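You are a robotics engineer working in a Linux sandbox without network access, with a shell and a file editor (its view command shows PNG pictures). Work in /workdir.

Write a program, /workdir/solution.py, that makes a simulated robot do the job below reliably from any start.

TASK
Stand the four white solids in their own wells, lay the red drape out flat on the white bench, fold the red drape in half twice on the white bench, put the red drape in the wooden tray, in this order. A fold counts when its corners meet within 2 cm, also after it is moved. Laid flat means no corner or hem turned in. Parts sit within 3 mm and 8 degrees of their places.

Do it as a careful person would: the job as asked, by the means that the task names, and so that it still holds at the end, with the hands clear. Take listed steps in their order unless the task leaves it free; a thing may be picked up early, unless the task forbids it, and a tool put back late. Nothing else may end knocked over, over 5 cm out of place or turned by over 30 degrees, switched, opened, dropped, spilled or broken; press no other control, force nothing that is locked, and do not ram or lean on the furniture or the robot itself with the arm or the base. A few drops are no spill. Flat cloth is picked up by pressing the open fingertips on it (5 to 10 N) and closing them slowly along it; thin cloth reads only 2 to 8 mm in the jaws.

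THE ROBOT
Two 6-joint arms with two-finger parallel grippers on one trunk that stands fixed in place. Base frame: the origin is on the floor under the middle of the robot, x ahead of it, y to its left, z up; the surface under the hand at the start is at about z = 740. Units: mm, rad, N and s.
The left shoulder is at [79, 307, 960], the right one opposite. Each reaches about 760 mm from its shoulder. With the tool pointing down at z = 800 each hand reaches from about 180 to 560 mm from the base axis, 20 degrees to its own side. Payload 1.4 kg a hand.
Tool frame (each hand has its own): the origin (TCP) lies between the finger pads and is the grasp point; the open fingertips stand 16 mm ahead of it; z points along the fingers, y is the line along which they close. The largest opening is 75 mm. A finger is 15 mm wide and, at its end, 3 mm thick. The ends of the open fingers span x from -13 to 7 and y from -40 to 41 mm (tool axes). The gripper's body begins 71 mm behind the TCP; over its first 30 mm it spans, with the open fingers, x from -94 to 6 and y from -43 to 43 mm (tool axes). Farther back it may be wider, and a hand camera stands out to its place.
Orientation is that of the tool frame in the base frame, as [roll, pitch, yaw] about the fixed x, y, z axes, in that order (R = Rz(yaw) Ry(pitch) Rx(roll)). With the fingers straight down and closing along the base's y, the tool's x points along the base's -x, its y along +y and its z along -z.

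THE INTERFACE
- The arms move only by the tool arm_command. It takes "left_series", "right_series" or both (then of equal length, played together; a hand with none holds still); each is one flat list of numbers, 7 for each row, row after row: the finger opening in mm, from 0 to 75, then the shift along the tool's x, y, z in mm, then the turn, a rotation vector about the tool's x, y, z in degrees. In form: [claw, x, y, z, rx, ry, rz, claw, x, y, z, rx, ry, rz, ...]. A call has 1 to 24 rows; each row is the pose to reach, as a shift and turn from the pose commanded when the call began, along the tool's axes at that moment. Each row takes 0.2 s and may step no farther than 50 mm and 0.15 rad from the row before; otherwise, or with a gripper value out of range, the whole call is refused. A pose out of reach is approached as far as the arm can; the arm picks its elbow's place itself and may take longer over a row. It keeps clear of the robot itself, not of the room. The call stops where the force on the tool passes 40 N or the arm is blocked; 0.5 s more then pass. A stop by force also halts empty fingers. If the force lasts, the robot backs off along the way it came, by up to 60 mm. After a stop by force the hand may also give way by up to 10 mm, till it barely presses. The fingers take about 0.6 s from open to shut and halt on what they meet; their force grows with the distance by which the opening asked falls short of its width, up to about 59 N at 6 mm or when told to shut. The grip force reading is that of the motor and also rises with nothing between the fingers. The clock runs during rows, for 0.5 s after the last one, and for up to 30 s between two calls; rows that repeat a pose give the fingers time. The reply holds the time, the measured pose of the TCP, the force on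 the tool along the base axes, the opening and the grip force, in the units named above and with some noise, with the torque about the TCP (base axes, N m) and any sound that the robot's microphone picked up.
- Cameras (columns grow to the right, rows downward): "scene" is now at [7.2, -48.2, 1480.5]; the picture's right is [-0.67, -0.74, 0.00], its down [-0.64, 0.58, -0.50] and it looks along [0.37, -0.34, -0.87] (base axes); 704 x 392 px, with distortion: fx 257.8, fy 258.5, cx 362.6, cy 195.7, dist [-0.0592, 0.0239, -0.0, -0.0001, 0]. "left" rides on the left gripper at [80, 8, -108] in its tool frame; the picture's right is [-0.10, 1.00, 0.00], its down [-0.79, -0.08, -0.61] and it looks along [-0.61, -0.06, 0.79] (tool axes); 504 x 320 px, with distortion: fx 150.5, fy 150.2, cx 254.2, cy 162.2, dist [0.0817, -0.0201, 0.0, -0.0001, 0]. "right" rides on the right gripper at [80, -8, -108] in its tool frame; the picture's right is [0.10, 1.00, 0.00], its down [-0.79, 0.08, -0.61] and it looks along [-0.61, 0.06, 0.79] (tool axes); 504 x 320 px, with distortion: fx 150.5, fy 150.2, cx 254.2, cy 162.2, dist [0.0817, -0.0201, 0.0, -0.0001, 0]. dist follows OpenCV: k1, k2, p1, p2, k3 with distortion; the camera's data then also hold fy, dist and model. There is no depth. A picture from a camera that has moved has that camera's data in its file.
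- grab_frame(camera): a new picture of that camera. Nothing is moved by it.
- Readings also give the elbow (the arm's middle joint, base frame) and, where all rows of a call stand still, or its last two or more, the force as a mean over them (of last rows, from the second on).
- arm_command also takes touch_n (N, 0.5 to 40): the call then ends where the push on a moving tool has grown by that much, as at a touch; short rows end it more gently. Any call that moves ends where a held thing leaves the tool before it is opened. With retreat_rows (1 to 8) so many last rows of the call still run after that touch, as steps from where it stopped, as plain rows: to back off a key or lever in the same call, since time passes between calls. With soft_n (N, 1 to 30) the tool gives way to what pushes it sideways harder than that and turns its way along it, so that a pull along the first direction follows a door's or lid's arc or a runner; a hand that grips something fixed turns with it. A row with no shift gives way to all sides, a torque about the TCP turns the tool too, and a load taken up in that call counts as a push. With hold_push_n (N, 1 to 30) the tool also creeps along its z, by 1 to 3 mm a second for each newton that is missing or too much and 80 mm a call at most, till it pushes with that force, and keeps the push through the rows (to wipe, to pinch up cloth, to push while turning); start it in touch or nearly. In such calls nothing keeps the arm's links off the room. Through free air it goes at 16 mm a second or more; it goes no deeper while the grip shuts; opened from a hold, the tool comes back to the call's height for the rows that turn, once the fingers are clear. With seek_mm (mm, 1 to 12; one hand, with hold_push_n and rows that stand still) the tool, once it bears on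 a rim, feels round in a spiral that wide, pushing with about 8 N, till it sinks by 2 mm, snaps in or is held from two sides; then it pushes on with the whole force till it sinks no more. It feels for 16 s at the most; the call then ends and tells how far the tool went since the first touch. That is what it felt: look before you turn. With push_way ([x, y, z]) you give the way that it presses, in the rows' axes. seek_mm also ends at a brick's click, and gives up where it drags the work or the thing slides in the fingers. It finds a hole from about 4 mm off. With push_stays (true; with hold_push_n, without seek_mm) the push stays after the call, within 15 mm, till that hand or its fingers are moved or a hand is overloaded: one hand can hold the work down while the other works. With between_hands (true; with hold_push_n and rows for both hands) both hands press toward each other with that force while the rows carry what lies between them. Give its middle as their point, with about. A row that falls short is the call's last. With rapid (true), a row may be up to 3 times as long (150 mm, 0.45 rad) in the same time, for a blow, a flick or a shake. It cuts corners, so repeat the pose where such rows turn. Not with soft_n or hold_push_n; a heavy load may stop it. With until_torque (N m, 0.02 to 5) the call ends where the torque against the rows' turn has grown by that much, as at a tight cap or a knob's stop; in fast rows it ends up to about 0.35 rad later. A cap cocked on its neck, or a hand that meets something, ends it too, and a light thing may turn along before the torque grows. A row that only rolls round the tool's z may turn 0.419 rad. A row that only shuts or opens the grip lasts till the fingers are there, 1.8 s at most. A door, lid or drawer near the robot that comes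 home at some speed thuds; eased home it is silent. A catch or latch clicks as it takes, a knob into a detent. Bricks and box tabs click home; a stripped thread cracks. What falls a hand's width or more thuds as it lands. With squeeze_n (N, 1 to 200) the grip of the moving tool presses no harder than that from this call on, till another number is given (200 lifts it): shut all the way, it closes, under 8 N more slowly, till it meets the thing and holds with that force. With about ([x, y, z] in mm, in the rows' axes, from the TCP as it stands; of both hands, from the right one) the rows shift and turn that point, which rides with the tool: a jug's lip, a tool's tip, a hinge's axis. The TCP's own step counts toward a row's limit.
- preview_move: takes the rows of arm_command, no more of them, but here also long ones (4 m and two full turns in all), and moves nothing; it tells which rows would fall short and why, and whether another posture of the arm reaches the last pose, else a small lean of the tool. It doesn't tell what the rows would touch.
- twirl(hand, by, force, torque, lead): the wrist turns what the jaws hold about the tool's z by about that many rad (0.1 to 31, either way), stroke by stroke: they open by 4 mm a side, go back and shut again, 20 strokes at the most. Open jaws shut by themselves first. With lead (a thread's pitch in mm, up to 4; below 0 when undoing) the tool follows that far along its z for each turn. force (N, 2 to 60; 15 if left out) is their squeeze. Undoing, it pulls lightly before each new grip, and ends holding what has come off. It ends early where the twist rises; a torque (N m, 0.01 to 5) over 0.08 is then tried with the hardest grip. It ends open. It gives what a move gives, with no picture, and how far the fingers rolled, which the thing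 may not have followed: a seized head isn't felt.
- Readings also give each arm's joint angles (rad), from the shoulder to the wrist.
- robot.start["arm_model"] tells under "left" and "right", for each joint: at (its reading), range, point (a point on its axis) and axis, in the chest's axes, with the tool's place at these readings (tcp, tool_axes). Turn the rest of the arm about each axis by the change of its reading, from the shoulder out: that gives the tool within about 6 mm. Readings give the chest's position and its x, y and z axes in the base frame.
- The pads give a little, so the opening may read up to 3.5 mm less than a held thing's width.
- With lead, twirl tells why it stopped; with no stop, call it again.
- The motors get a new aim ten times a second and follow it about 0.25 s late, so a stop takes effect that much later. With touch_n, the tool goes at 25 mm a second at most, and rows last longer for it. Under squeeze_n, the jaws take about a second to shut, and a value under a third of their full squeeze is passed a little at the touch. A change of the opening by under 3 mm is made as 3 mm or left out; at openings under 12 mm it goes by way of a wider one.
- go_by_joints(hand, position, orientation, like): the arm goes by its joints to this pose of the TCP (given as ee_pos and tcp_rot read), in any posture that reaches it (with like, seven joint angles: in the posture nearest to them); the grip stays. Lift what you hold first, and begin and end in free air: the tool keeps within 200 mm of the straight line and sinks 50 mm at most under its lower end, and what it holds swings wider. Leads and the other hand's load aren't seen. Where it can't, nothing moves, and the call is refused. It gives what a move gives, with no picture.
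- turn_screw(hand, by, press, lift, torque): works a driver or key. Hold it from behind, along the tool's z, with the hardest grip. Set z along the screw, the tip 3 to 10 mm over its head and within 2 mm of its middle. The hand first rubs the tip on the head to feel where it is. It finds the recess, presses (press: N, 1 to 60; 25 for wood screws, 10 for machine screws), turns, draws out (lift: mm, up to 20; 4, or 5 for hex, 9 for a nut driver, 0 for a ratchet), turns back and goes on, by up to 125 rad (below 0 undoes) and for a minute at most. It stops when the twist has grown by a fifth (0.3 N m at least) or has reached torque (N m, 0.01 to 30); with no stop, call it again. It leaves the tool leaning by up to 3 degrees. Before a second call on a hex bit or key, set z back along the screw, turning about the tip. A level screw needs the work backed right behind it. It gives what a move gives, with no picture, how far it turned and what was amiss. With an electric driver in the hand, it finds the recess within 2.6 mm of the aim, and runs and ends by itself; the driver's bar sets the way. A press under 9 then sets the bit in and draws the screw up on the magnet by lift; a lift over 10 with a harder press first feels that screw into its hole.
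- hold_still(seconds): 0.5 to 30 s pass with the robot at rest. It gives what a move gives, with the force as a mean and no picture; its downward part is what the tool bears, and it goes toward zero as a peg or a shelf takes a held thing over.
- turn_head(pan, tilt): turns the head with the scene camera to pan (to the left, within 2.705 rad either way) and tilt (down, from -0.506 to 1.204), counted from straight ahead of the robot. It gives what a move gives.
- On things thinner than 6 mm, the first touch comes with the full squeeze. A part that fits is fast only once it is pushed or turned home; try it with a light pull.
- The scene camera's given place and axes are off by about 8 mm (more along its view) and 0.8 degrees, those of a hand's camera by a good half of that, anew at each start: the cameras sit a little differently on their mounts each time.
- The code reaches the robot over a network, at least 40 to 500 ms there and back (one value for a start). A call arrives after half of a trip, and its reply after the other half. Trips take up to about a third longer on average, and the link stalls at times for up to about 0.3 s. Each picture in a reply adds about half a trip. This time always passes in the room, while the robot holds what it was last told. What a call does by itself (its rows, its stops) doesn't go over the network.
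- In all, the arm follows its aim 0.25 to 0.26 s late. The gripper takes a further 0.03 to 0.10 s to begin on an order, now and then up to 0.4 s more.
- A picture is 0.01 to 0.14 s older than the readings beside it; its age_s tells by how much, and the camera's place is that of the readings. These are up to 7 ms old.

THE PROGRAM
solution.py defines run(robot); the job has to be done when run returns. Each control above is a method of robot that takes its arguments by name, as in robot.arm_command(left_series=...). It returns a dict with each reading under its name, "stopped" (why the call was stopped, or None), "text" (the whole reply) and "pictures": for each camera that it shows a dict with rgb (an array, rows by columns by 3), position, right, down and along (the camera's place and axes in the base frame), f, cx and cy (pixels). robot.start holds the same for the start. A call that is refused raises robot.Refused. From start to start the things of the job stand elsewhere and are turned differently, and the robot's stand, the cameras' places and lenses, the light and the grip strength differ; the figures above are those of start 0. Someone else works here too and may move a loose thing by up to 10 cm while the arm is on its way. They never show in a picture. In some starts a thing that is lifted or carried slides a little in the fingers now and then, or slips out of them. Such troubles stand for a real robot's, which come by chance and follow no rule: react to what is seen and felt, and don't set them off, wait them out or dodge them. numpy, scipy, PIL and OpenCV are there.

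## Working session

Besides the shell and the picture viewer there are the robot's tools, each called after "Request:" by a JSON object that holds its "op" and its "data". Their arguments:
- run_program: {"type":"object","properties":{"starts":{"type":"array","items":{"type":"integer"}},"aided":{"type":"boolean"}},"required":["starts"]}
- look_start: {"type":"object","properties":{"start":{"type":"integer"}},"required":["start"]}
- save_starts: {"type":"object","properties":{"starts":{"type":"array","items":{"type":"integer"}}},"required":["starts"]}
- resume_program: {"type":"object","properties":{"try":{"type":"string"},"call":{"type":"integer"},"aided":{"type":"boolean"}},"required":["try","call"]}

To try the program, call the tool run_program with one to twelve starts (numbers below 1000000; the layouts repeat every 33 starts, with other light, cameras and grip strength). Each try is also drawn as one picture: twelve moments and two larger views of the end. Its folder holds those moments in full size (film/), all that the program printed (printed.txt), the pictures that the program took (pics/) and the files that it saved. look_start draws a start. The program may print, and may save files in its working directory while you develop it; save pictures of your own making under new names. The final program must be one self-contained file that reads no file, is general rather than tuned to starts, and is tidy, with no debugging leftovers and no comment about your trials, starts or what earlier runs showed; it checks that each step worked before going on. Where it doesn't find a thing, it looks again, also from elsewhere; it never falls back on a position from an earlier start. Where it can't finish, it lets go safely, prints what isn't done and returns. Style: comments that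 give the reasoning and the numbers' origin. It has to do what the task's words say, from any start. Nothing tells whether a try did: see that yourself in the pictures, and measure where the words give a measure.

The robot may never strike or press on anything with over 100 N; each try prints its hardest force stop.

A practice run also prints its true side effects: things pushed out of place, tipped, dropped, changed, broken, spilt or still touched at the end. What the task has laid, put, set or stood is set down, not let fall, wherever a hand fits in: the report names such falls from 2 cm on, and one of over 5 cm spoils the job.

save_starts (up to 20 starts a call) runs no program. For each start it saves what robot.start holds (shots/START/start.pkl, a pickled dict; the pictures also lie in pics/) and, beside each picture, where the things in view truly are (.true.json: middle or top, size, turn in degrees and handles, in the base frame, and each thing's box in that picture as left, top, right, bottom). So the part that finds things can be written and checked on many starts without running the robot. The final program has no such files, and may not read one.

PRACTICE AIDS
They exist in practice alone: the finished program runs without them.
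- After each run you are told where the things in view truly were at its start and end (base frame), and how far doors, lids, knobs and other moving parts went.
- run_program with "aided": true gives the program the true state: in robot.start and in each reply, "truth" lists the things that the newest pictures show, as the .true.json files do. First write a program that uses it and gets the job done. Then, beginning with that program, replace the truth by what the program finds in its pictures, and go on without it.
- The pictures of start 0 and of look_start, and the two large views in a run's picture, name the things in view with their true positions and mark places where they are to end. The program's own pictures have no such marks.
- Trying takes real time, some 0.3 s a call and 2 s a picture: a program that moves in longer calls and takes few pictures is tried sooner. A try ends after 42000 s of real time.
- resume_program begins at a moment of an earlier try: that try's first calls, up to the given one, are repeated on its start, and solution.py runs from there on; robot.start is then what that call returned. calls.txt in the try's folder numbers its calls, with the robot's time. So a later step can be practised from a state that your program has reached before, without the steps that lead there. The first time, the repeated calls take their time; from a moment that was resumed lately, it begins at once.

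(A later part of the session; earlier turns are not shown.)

View /workdir/v/a.png

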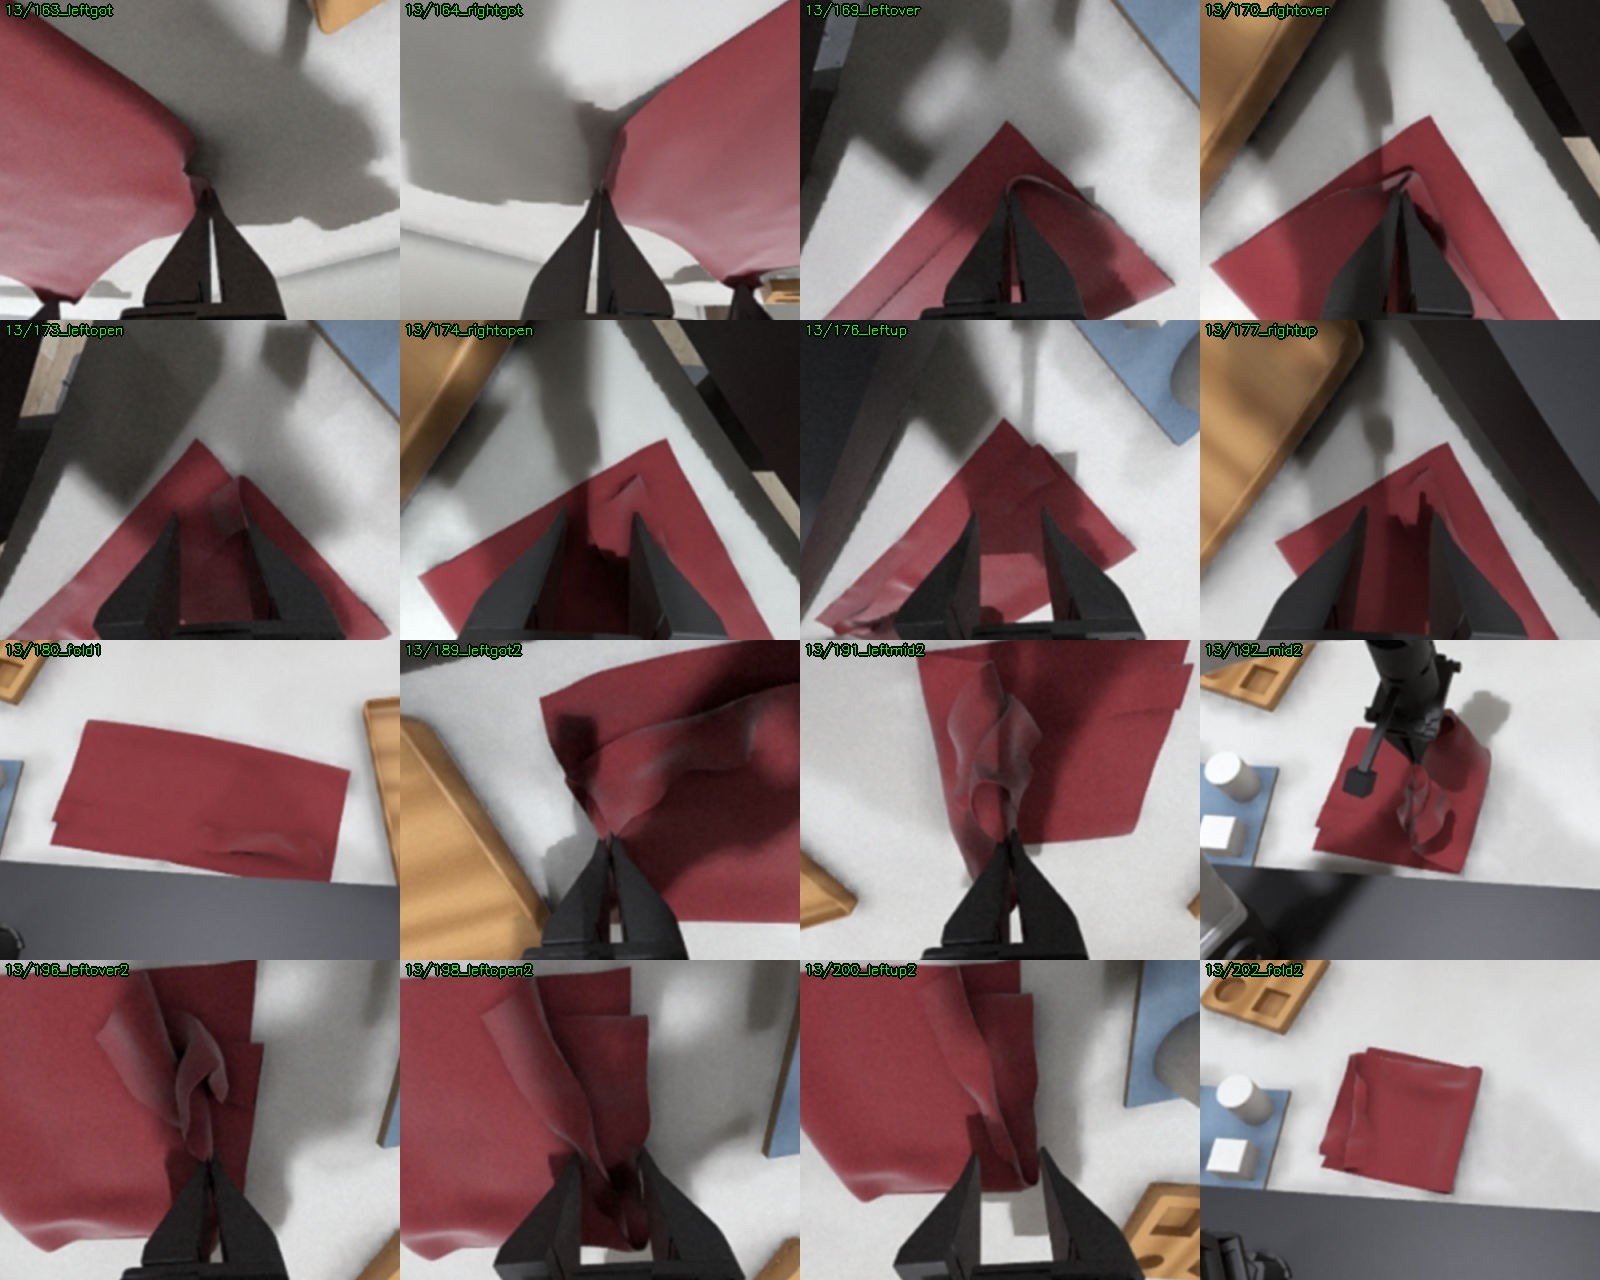

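```bash
cd /workdir && wc -l src/*.py && cat tools/b.sh
```

```text
   73 src/00_head.py
  113 src/10_kin.py
  259 src/20_motion.py
  141 src/30_view.py
  188 src/35_body.py
  117 src/40_calib.py
  160 src/45_find_solids.py
  256 src/50_cell.py
  283 src/60_solids.py
   82 src/70_see_drape.py
  120 src/75_hands.py
  108 src/80_spread.py
   57 src/x_dev.py
   33 src/x_run.py
 1990 total
#!/bin/bash
# b.sh [extra files]: concatenates src/NN_*.py and the extras into solution.py
cd /workdir; python3 - "$@" <<'P'
import sys,glob
fs=sorted(glob.glob('src/[0-9]*.py'))+['src/'+a for a in sys.argv[1:]]
s='\n\n\n'.join(open(f).read().strip('\n') for f in fs)+'\n'
if len(sys.argv)==1: s=''.join(l for l in s.splitlines(True) if not l.rstrip().endswith('# dev'))
compile(s,'solution.py','exec');open('solution.py','w').write(s);print(len(s.splitlines()),'lines')
P
date
```

```bash
cd /workdir && cat src/00_head.py src/10_kin.py src/20_motion.py
```

```text
"""Seat four solids in their wells, then spread, fold and stow a drape."""
import copy
import itertools
import re

import cv2
import numpy as np
from scipy.optimize import least_squares
from scipy.spatial.transform import Rotation

BENCH_Z = 740.0
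UP = np.array([0.0, 0.0, 1.0])


class Failed(Exception):
    """A step could not be done; the text says why."""


class Stopped(Failed):
    """A move ended before its last row."""


def rx(a):
    c, s = np.cos(a), np.sin(a)
    return np.array([[1, 0, 0], [0, c, -s], [0, s, c]])


def ry(a):
    c, s = np.cos(a), np.sin(a)
    return np.array([[c, 0, s], [0, 1, 0], [-s, 0, c]])


def rz(a):
    c, s = np.cos(a), np.sin(a)
    return np.array([[c, -s, 0], [s, c, 0], [0, 0, 1]])


def turn_matrix(vector):
    return cv2.Rodrigues(np.asarray(vector, float))[0]


def turn_vector(matrix):
    return cv2.Rodrigues(np.asarray(matrix, float))[0].ravel()


def norm(v):
    return np.linalg.norm(v, axis=-1)


def unit(v):
    v = np.asarray(v, float)
    return v / np.maximum(norm(v), 1e-9)[..., None]


def heading(v):
    return np.arctan2(v[1], v[0])


def level(angle):
    """The level unit vector with that heading."""
    return np.array([np.cos(angle), np.sin(angle), 0.0])


def wrap(angle, period=2 * np.pi):
    return (angle + period / 2) % period - period / 2


def at_height(p, z):
    return np.array([p[0], p[1], z], float)


def first(items):
    return items[0]
# ---------------------------------------------------------------- kinematics
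# Link lengths and ranges are those of robot.start["arm_model"] with every
# joint turned back to zero; its fixed third joint is left out.

SIDE = {"left": -1.0, "right": 1.0}
SHOULDER = {hand: np.array([60.0, -300.0 * s, 960.0]) for hand, s in SIDE.items()}
Q_LOW = np.array([-2.583, -1.536, 0.035, -1.536, 0.035, -2.059])
Q_HIGH = np.array([3.019, 2.059, 3.054, 1.536, 3.107, 2.059])
SHOULDER_OUT, UPPER_ARM, WRIST = 20.0, 264.0, 74.0
FOREARM = np.array([-60.0, 0.0, 245.0])
HAND = np.array([44.0, 0.0, 166.3])
ELBOW_STRAIGHT = np.arctan2(-FOREARM[0], FOREARM[2])
TIP = 16.0  # the fingertips stand this far ahead of the TCP
PLATE_CENTRE, PLATE_HALF = np.array([35.0, 0.0, 883.0]), np.array([115.0, 410.0, 12.0])
TRUNK_CORNER = np.array([170.0, 90.0, 850.0])  # of the room that the robot keeps free round its trunk


def chain(hand, q):
    """A point on each joint's axis, the axes, and the tool's place and turn."""
    s = SIDE[hand]
    R = rz(s * q[0])
    across = R[:, 1]
    shoulder = SHOULDER[hand] + SHOULDER_OUT * R[:, 0]
    R = R @ ry(q[1])
    elbow = shoulder + UPPER_ARM * R[:, 2]
    R = R @ ry(q[2])
    wrist = elbow + R @ FOREARM
    R = R @ ry(q[3])
    knuckle, swing = wrist + WRIST * R[:, 2], s * R[:, 0]
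    R = R @ rx(s * (q[4] - np.pi / 2)) @ rz(s * q[5])
    points = np.array([SHOULDER[hand], shoulder, elbow, wrist, knuckle, knuckle])
    axes = np.array([s * UP, across, across, across, swing, s * R[:, 2]])
    return points, axes, knuckle + R @ HAND, R


def forward(hand, q):
    return chain(hand, q)[2:]


def jacobian(hand, q, point=None):
    """How a point of the tool (rows 0-2) and its turn (rows 3-5) follow the joints."""
    points, axes, p, _ = chain(hand, q)
    return np.vstack([np.cross(axes, (p if point is None else point) - points).T, axes.T])


def inverse(hand, p, R):
    """Elbow-up joint angles; for a pose too far out, those of the stretched arm."""
    s = SIDE[hand]
    w = p - R @ HAND - SHOULDER[hand]
    azimuth = heading(w)
    M = rz(-azimuth) @ R
    swing = np.arccos(np.clip(s * M[1, 2], -1, 1))
    pitch = np.arctan2(M[0, 2], M[2, 2]) % (2 * np.pi)
    roll = s * heading(((ry(pitch) @ rx(s * (swing - np.pi / 2))).T @ M)[:, 0])
    out = np.hypot(w[0], w[1]) - SHOULDER_OUT - WRIST * np.sin(pitch)
    up = w[2] - WRIST * np.cos(pitch)
    fore = np.hypot(FOREARM[0], FOREARM[2])
    cosine = (out ** 2 + up ** 2 - UPPER_ARM ** 2 - fore ** 2) / (2 * UPPER_ARM * fore)
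    bend = np.arccos(np.clip(cosine, -1, 1))
    lift = np.arctan2(out, up) - np.arctan2(fore * np.sin(bend), UPPER_ARM + fore * np.cos(bend))
    elbow = bend + ELBOW_STRAIGHT
    return np.array([s * azimuth, lift, elbow, pitch - lift - elbow, swing, roll])


def leeway(q):
    """Radians left to the nearest joint stop, stretched elbow or wrist singularity."""
    return min((q - Q_LOW).min(), (Q_HIGH - q).min(),
               0.5 * (q[2] - ELBOW_STRAIGHT - 0.15), 1.25 - abs(q[4] - np.pi / 2))


def tool_turn(yaw, lean=0.0):
    """Fingers down and closing across the heading yaw, their tips leaning toward it."""
    return rz(yaw) @ ry(np.pi - lean)


def hand_balls(claw):
    """Balls (x, y, z, radius in the tool frame) that cover fingers, body and camera."""
    # Cuts through a finger: z, the x of its sloping edge, half its thickness.
    cuts = [(15, -8, 1), (2, -17, 2), (-12, -26, 3), (-26, -36, 5), (-40, -45, 8), (-58, -58, 11)]
    balls = [(x, s * (claw / 2 + r), z, r) for z, edge, r in cuts
             for x in np.linspace(edge + r, 6 - r / 2, 3) for s in (-1, 1)]
    balls += [(x, y, -94, 27) for x in (-70, -20) for y in (-20, 20)]
    return np.array(balls + [(42, 0, -132, 28), (88, 0, -118, 26), (-44, 0, -150, 40)], float)


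def segment_distance(points, a, b):
    parts = np.clip((points - a) @ (b - a) / ((b - a) @ (b - a)), 0, 1)
    return norm(points - a - parts[..., None] * (b - a))


def body_gap(hand, q, balls):
    """Clearance of a hand from the plate that carries the arms, its own arm and the parked one."""
    points, _, p, R = chain(hand, q)
    centres = np.vstack([p + balls[:, :3] @ R.T, points[3:5]])
    radii = np.append(balls[:, 3], [40, 40])
    gaps = [norm(np.maximum(abs(centres - PLATE_CENTRE) - PLATE_HALF, 0)),
            norm(np.maximum(abs(centres) - TRUNK_CORNER, 0)),
            segment_distance(centres, points[1], points[2]) - 45]
    own, other = SHOULDER[hand], SHOULDER[hand] * [1, -1, 1]
    gaps += [segment_distance(centres, own - 70 * UP, own) - 50,
             segment_distance(centres, other - 70 * UP, other + UPPER_ARM * UP) - 115]
    return (np.min(gaps, 0) - radii).min()


def arms_gap(joints, balls):
    """Clearance between the two arms ({hand: joint angles}), from the shoulders to the fingers."""
    covers = []
    for hand, q in joints.items():
        points, _, p, R = chain(hand, q)
        links = np.vstack([np.linspace(*points[1:3], 5), np.linspace(*points[2:4], 5), points[4]])
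        covers.append(np.vstack([p + balls[:, :3] @ R.T, links]))
    radii = np.append(balls[:, 3], np.full(len(links), 50.0))
    return (norm(covers[0][:, None] - covers[1]) - radii[:, None] - radii).min()
# -------------------------------------------------------------------- motion

# The joints are springs (N m per rad) with dry friction: each comes to rest
# short of its aim by DEAD_BAND, half the width of its hysteresis loop.
STIFFNESS = np.array([80.0, 80.0, 80.0, 10.0, 10.0, 10.0])
DEAD_BAND = np.radians([0.3, 1.45, 1.0, 0.8, 0.65, 0.55])
# Behind the motor, each link trails by the play of its gear.
GEAR_PLAY = np.radians([0.14, 0.08, 0.04, 0.04, 0.07, 0.08])
JITTER = np.radians(0.15)  # the scatter of where a joint comes to rest
ROW_MM, ROW_RAD, CALL_ROWS = 48.0, 0.145, 24  # just inside arm_command's limits
OPEN = 75.0
OPEN_HAND = hand_balls(OPEN)
DETOURS = sorted(itertools.product(range(0, 121, 20), range(-60, 121, 20)), key=lambda d: np.hypot(*d))
LIFT = 95.0  # how far a hand comes straight down and goes straight up
CLEAR_Z = BENCH_Z + 115  # a hand above this passes over everything on the bench


class Arm:
    """One arm: what it was told, what it reads, and how its readings err."""

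    def __init__(self, hand, reading):
        self.hand, self.shoulder = hand, SHOULDER[hand]
        self.ahead = inverse(hand, self.shoulder + [300, 0, -100], tool_turn(0))
        self.set_error(np.zeros(12))
        self.update(reading)
        self.told, self.claw = self.read, OPEN  # the pose that the next rows count from
        self.forget_aim()

    def forget_aim(self):
        self.drag = np.zeros(6)  # the way that each joint last moved, -1 to 1
        self.aim = self.q        # the true joint angles that are aimed at
        self.push = np.zeros(3)  # the force that the tool is asked to exert
        self.trim = np.zeros(6)  # what settling has added to the command

    def set_error(self, error):
        """Six joint offsets, then a shift and a turn of the whole arm.

        The shift is counted at a tool ahead of the shoulder, where it is least.
        """
        self.error, self.offset, self.turn = error, error[:6], turn_matrix(error[9:])
        read, true = (forward(self.hand, self.ahead + d)[0] for d in (0, self.offset))
        self.shift = read + error[6:9] - self.turn @ true

    def tool(self, q):
        """The true pose of the tool at true joint angles."""
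        p, R = forward(self.hand, q)
        return self.turn @ p + self.shift, self.turn @ R

    def joints(self, p, R):
        return inverse(self.hand, (p - self.shift) @ self.turn, self.turn.T @ R)

    def update(self, reading):
        turn = Rotation.from_euler("xyz", reading[self.hand + "_tcp_rot"]).as_matrix()
        self.read = (np.array(reading[self.hand + "_ee_pos"], float), turn)
        self.width = float(reading[self.hand + "_width"])
        self.force = np.array(reading[self.hand + "_contact_force"], float)

    @property
    def q(self):
        return inverse(self.hand, *self.read) + self.offset - GEAR_PLAY * self.drag

    @property
    def pose(self):
        return self.tool(self.q)

    @property
    def goal(self):
        return self.tool(self.aim)

    def leeway(self, p, R):
        """Like leeway(q), less for a pose out of reach or near the robot itself."""
        q = self.joints(p, R)
        short = norm(self.tool(q)[0] - p) if q[2] <= ELBOW_STRAIGHT else 0.0
        return min(leeway(q) - short / 100, (body_gap(self.hand, q, OPEN_HAND) - 8) / 150)

    def line(self, p, R=None, step=30.0, rows=1, start=None):
        """Joint rows that take the tool along a straight line."""
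        p0, R0 = start or self.goal
        turn = turn_vector(R0.T @ (R0 if R is None else R))
        n = int(np.ceil(max(rows, norm(p - p0) / step, norm(turn) * 280 / step)))
        return [self.joints(p0 + t * (p - p0), R0 @ turn_matrix(t * turn))
                for t in np.arange(1, n + 1) / n]

    def swing(self, p, R, floor=CLEAR_Z, step=40.0):
        """Joint rows to a pose: by the joints, but over floor and round the robot itself."""
        def cleared(q):
            place, turn = self.tool(q)
            lowest = (place[2] + OPEN_HAND[:, :3] @ turn[2] - OPEN_HAND[:, 3]).min()
            place = place + max(0.0, floor - lowest) * UP
            out = level(heading(place - self.shoulder))
            for rise, away in DETOURS:
                if self.leeway(place + rise * UP + away * out, turn) > enough:
                    return self.joints(place + rise * UP + away * out, turn)
            return q

        enough = min(0.08, self.leeway(p, R), self.leeway(*self.goal)) - 0.01
        end = self.joints(p, R)
        knots = np.array([self.aim, *map(cleared, np.linspace(self.aim, end, 25)), end])
        poses = [self.tool(q) for q in knots]
        way = np.cumsum([0] + [max(norm(b[0] - a[0]), 300 * norm(turn_vector(a[1].T @ b[1])), 1e-3)
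                               for a, b in zip(poses, poses[1:])])
        stops = np.linspace(0, way[-1], int(np.ceil(way[-1] / step)) + 1)[1:]
        self.trim = np.zeros(6)
        return list(np.array([np.interp(stops, way, k) for k in knots.T]).T)

    def order(self, q, push):
        """The pose to command so that the joints come to q and the tool exerts push."""
        self.drag = np.clip(self.drag + (q - self.aim) / 0.002, -1, 1)
        self.aim, self.push = q, push
        points, _, p, _ = chain(self.hand, q)
        band = DEAD_BAND.copy()
        # The shoulder's friction grows with its load, so with the wrist's reach.
        band[1] *= 0.55 + 0.45 * norm((points[3] - points[1])[:2]) / 380
        spring = jacobian(self.hand, q)[:3].T @ push / 1000 / STIFFNESS
        told = q - self.offset + self.drag * (band + GEAR_PLAY) + spring + self.trim
        told[2] = max(told[2], ELBOW_STRAIGHT + 0.1)
        return forward(self.hand, np.clip(told, Q_LOW + 0.02, Q_HIGH - 0.02))

    def make_up(self):
        """Add to the command what each joint still lacks, where that is more than its jitter."""
        lack = self.aim - self.q
        matters = abs(lack) > JITTER + GEAR_PLAY
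        # A joint that has gone too far must cross its dead band again, and then tends to jump.
        back = matters & (lack * self.drag < 0)
        self.trim += matters * lack - back * np.sign(lack) * 2 * JITTER
        self.drag = np.where(matters, np.sign(lack), self.drag)


def in_short_rows(tracks):
    """The same tracks, with rows put in wherever a step is longer than arm_command takes."""
    rows = {arm: [arm.told] for arm in tracks}
    for poses in zip(*tracks.values()):
        steps = [(p - old[-1][0], turn_vector(old[-1][1].T @ R), claw)
                 for (p, R, claw), old in zip(poses, rows.values())]
        parts = int(max(max(norm(shift) / ROW_MM, norm(turn) / ROW_RAD) for shift, turn, _ in steps)) + 1
        for (shift, turn, claw), old in zip(steps, rows.values()):
            p, R = old[-1][:2]
            old += [(p + t * shift, R @ turn_matrix(t * turn), claw) for t in np.arange(1, parts + 1) / parts]
    return {arm: old[1:] for arm, old in rows.items()}


class Rig:
    """The robot with its two arms."""

    def __init__(self, robot):
        self.robot = robot
        self.left, self.right = self.arms = [Arm(hand, robot.start) for hand in SIDE]
        self.reply = robot.start

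    def note(self, reply):
        self.reply = reply
        for arm in self.arms:
            arm.update(reply)

    def wait(self, seconds):
        self.note(self.robot.hold_still(seconds=seconds))

    def play(self, paths, claw=None, push=(0, 0, 0), rest=2):
        """Run joint rows ({arm: rows}) while the opening and the push ramp to new values.

        The wrists need two rows of rest to catch up.
        """
        n = max(len(path) for path in paths.values())
        tracks = {arm: [] for arm in paths}
        for arm, path in paths.items():
            claw0, push0 = arm.claw, arm.push
            claw1 = claw0 if claw is None else claw[arm] if isinstance(claw, dict) else claw
            knots = np.array([arm.aim] + list(path))
            for t in np.arange(1, n + 1) / n:
                q = np.array([np.interp(t, np.linspace(0, 1, len(knots)), k) for k in knots.T])
                pose = arm.order(q, push0 + t * (np.asarray(push) - push0))
                tracks[arm].append((*pose, claw0 + t * (claw1 - claw0)))
            tracks[arm] += tracks[arm][-1:] * rest
        self.follow(tracks)

    def follow(self, tracks):
        """Command poses ({arm: [(place, turn, opening)]}), call after call.

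        A joint that sticks in its dead band can stop a call as blocked, and a
        change in a pinched fold as a lost load; both are worth going on after.
        """
        stops = 0
        while any(tracks.values()):
            tracks = in_short_rows(tracks)
            done = min(CALL_ROWS, *map(len, tracks.values()))
            series = {}
            for arm, track in tracks.items():
                p0, R0 = arm.told
                series[arm.hand + "_series"] = [
                    float(x) for p, R, claw in track[:done]
                    for x in (np.clip(claw, 0, OPEN), *(R0.T @ (p - p0)), *np.degrees(turn_vector(R0.T @ R)))]
            self.note(self.robot.arm_command(**series))
            short = re.search(".*out of reach.*", self.reply["text"])
            trouble = self.reply["stopped"] or (short and short[0])
            if trouble:
                print("  !", trouble[:150], [a.width for a in tracks])  # dev
                row = re.search(r"row (\d+)", trouble)
                done, stops = min(done, int(row[1])) if row else done, stops + 1
            for arm, track in tracks.items():
                arm.told, arm.claw = track[done - 1][:2], track[done - 1][2]
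                if trouble:
                    self.resync(arm)
            if trouble and (stops > 3 or not re.search("blocked|left the", trouble)):
                for arm in tracks:
                    arm.forget_aim()
                raise Stopped(trouble)
            tracks = {arm: track[done - bool(trouble):] for arm, track in tracks.items()}

    def resync(self, arm):
        """Make the commanded pose known again by commanding the present one in the base frame."""
        p, R = arm.told = arm.read
        try:
            self.note(self.robot.go_by_joints(
                hand=arm.hand, position=p.tolist(),
                orientation=Rotation.from_matrix(R).as_euler("xyz").tolist(),
                like=list(self.reply[arm.hand + "_joint angles"])))
        except self.robot.Refused as refusal:
            print("The commanded pose is taken from the reading:", refusal)

    def move(self, arm, p, R=None, step=30.0, **options):
        self.play({arm: arm.line(p, R, step)}, **options)

    def stay(self, arms, rows, **options):
        """Rows in which only the opening or the push changes."""
        self.play({arm: [arm.aim] * rows for arm in arms}, **options)

    def settle(self, arms, within=2.5, tries=3):
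        """Correct the command till the tools read within so many mm of their goals."""
        for _ in range(tries):
            off = [arm for arm in arms if norm(arm.pose[0] - arm.goal[0]) > within]
            if not off:
                return
            for arm in off:
                arm.make_up()
            self.stay(off, 2, rest=0)

    def travel(self, arm, p, R, floor=CLEAR_Z, **options):
        self.play({arm: arm.swing(p, R, floor)}, **options)

    def let_go(self, arms, claw):
        """Ease the push, open and rise from where the hands truly are."""
        poses = {arm: arm.pose for arm in arms}
        for arm in arms:
            arm.trim = np.zeros(6)
        self.play({arm: arm.line(*pose) for arm, pose in poses.items()}, rest=1)
        self.stay(arms, 3, claw=claw, rest=1)
        self.play({arm: arm.line(p + np.clip(CLEAR_Z + 45 - p[2], 0, LIFT) * UP, step=12)
                   for arm, (p, _) in poses.items()})

    def park(self, arms):
        """Swing arms, folded short, to their own sides, out of the scene camera's way."""
        paths = {}
        for arm in arms:
            yaw = -SIDE[arm.hand] * np.radians(118)
            place = arm.shoulder + 210 * level(yaw) + 20 * UP
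            if norm(arm.goal[0] - place) > 30:
                paths[arm] = arm.swing(place, tool_turn(yaw))
        if paths:
            self.play(paths)
```

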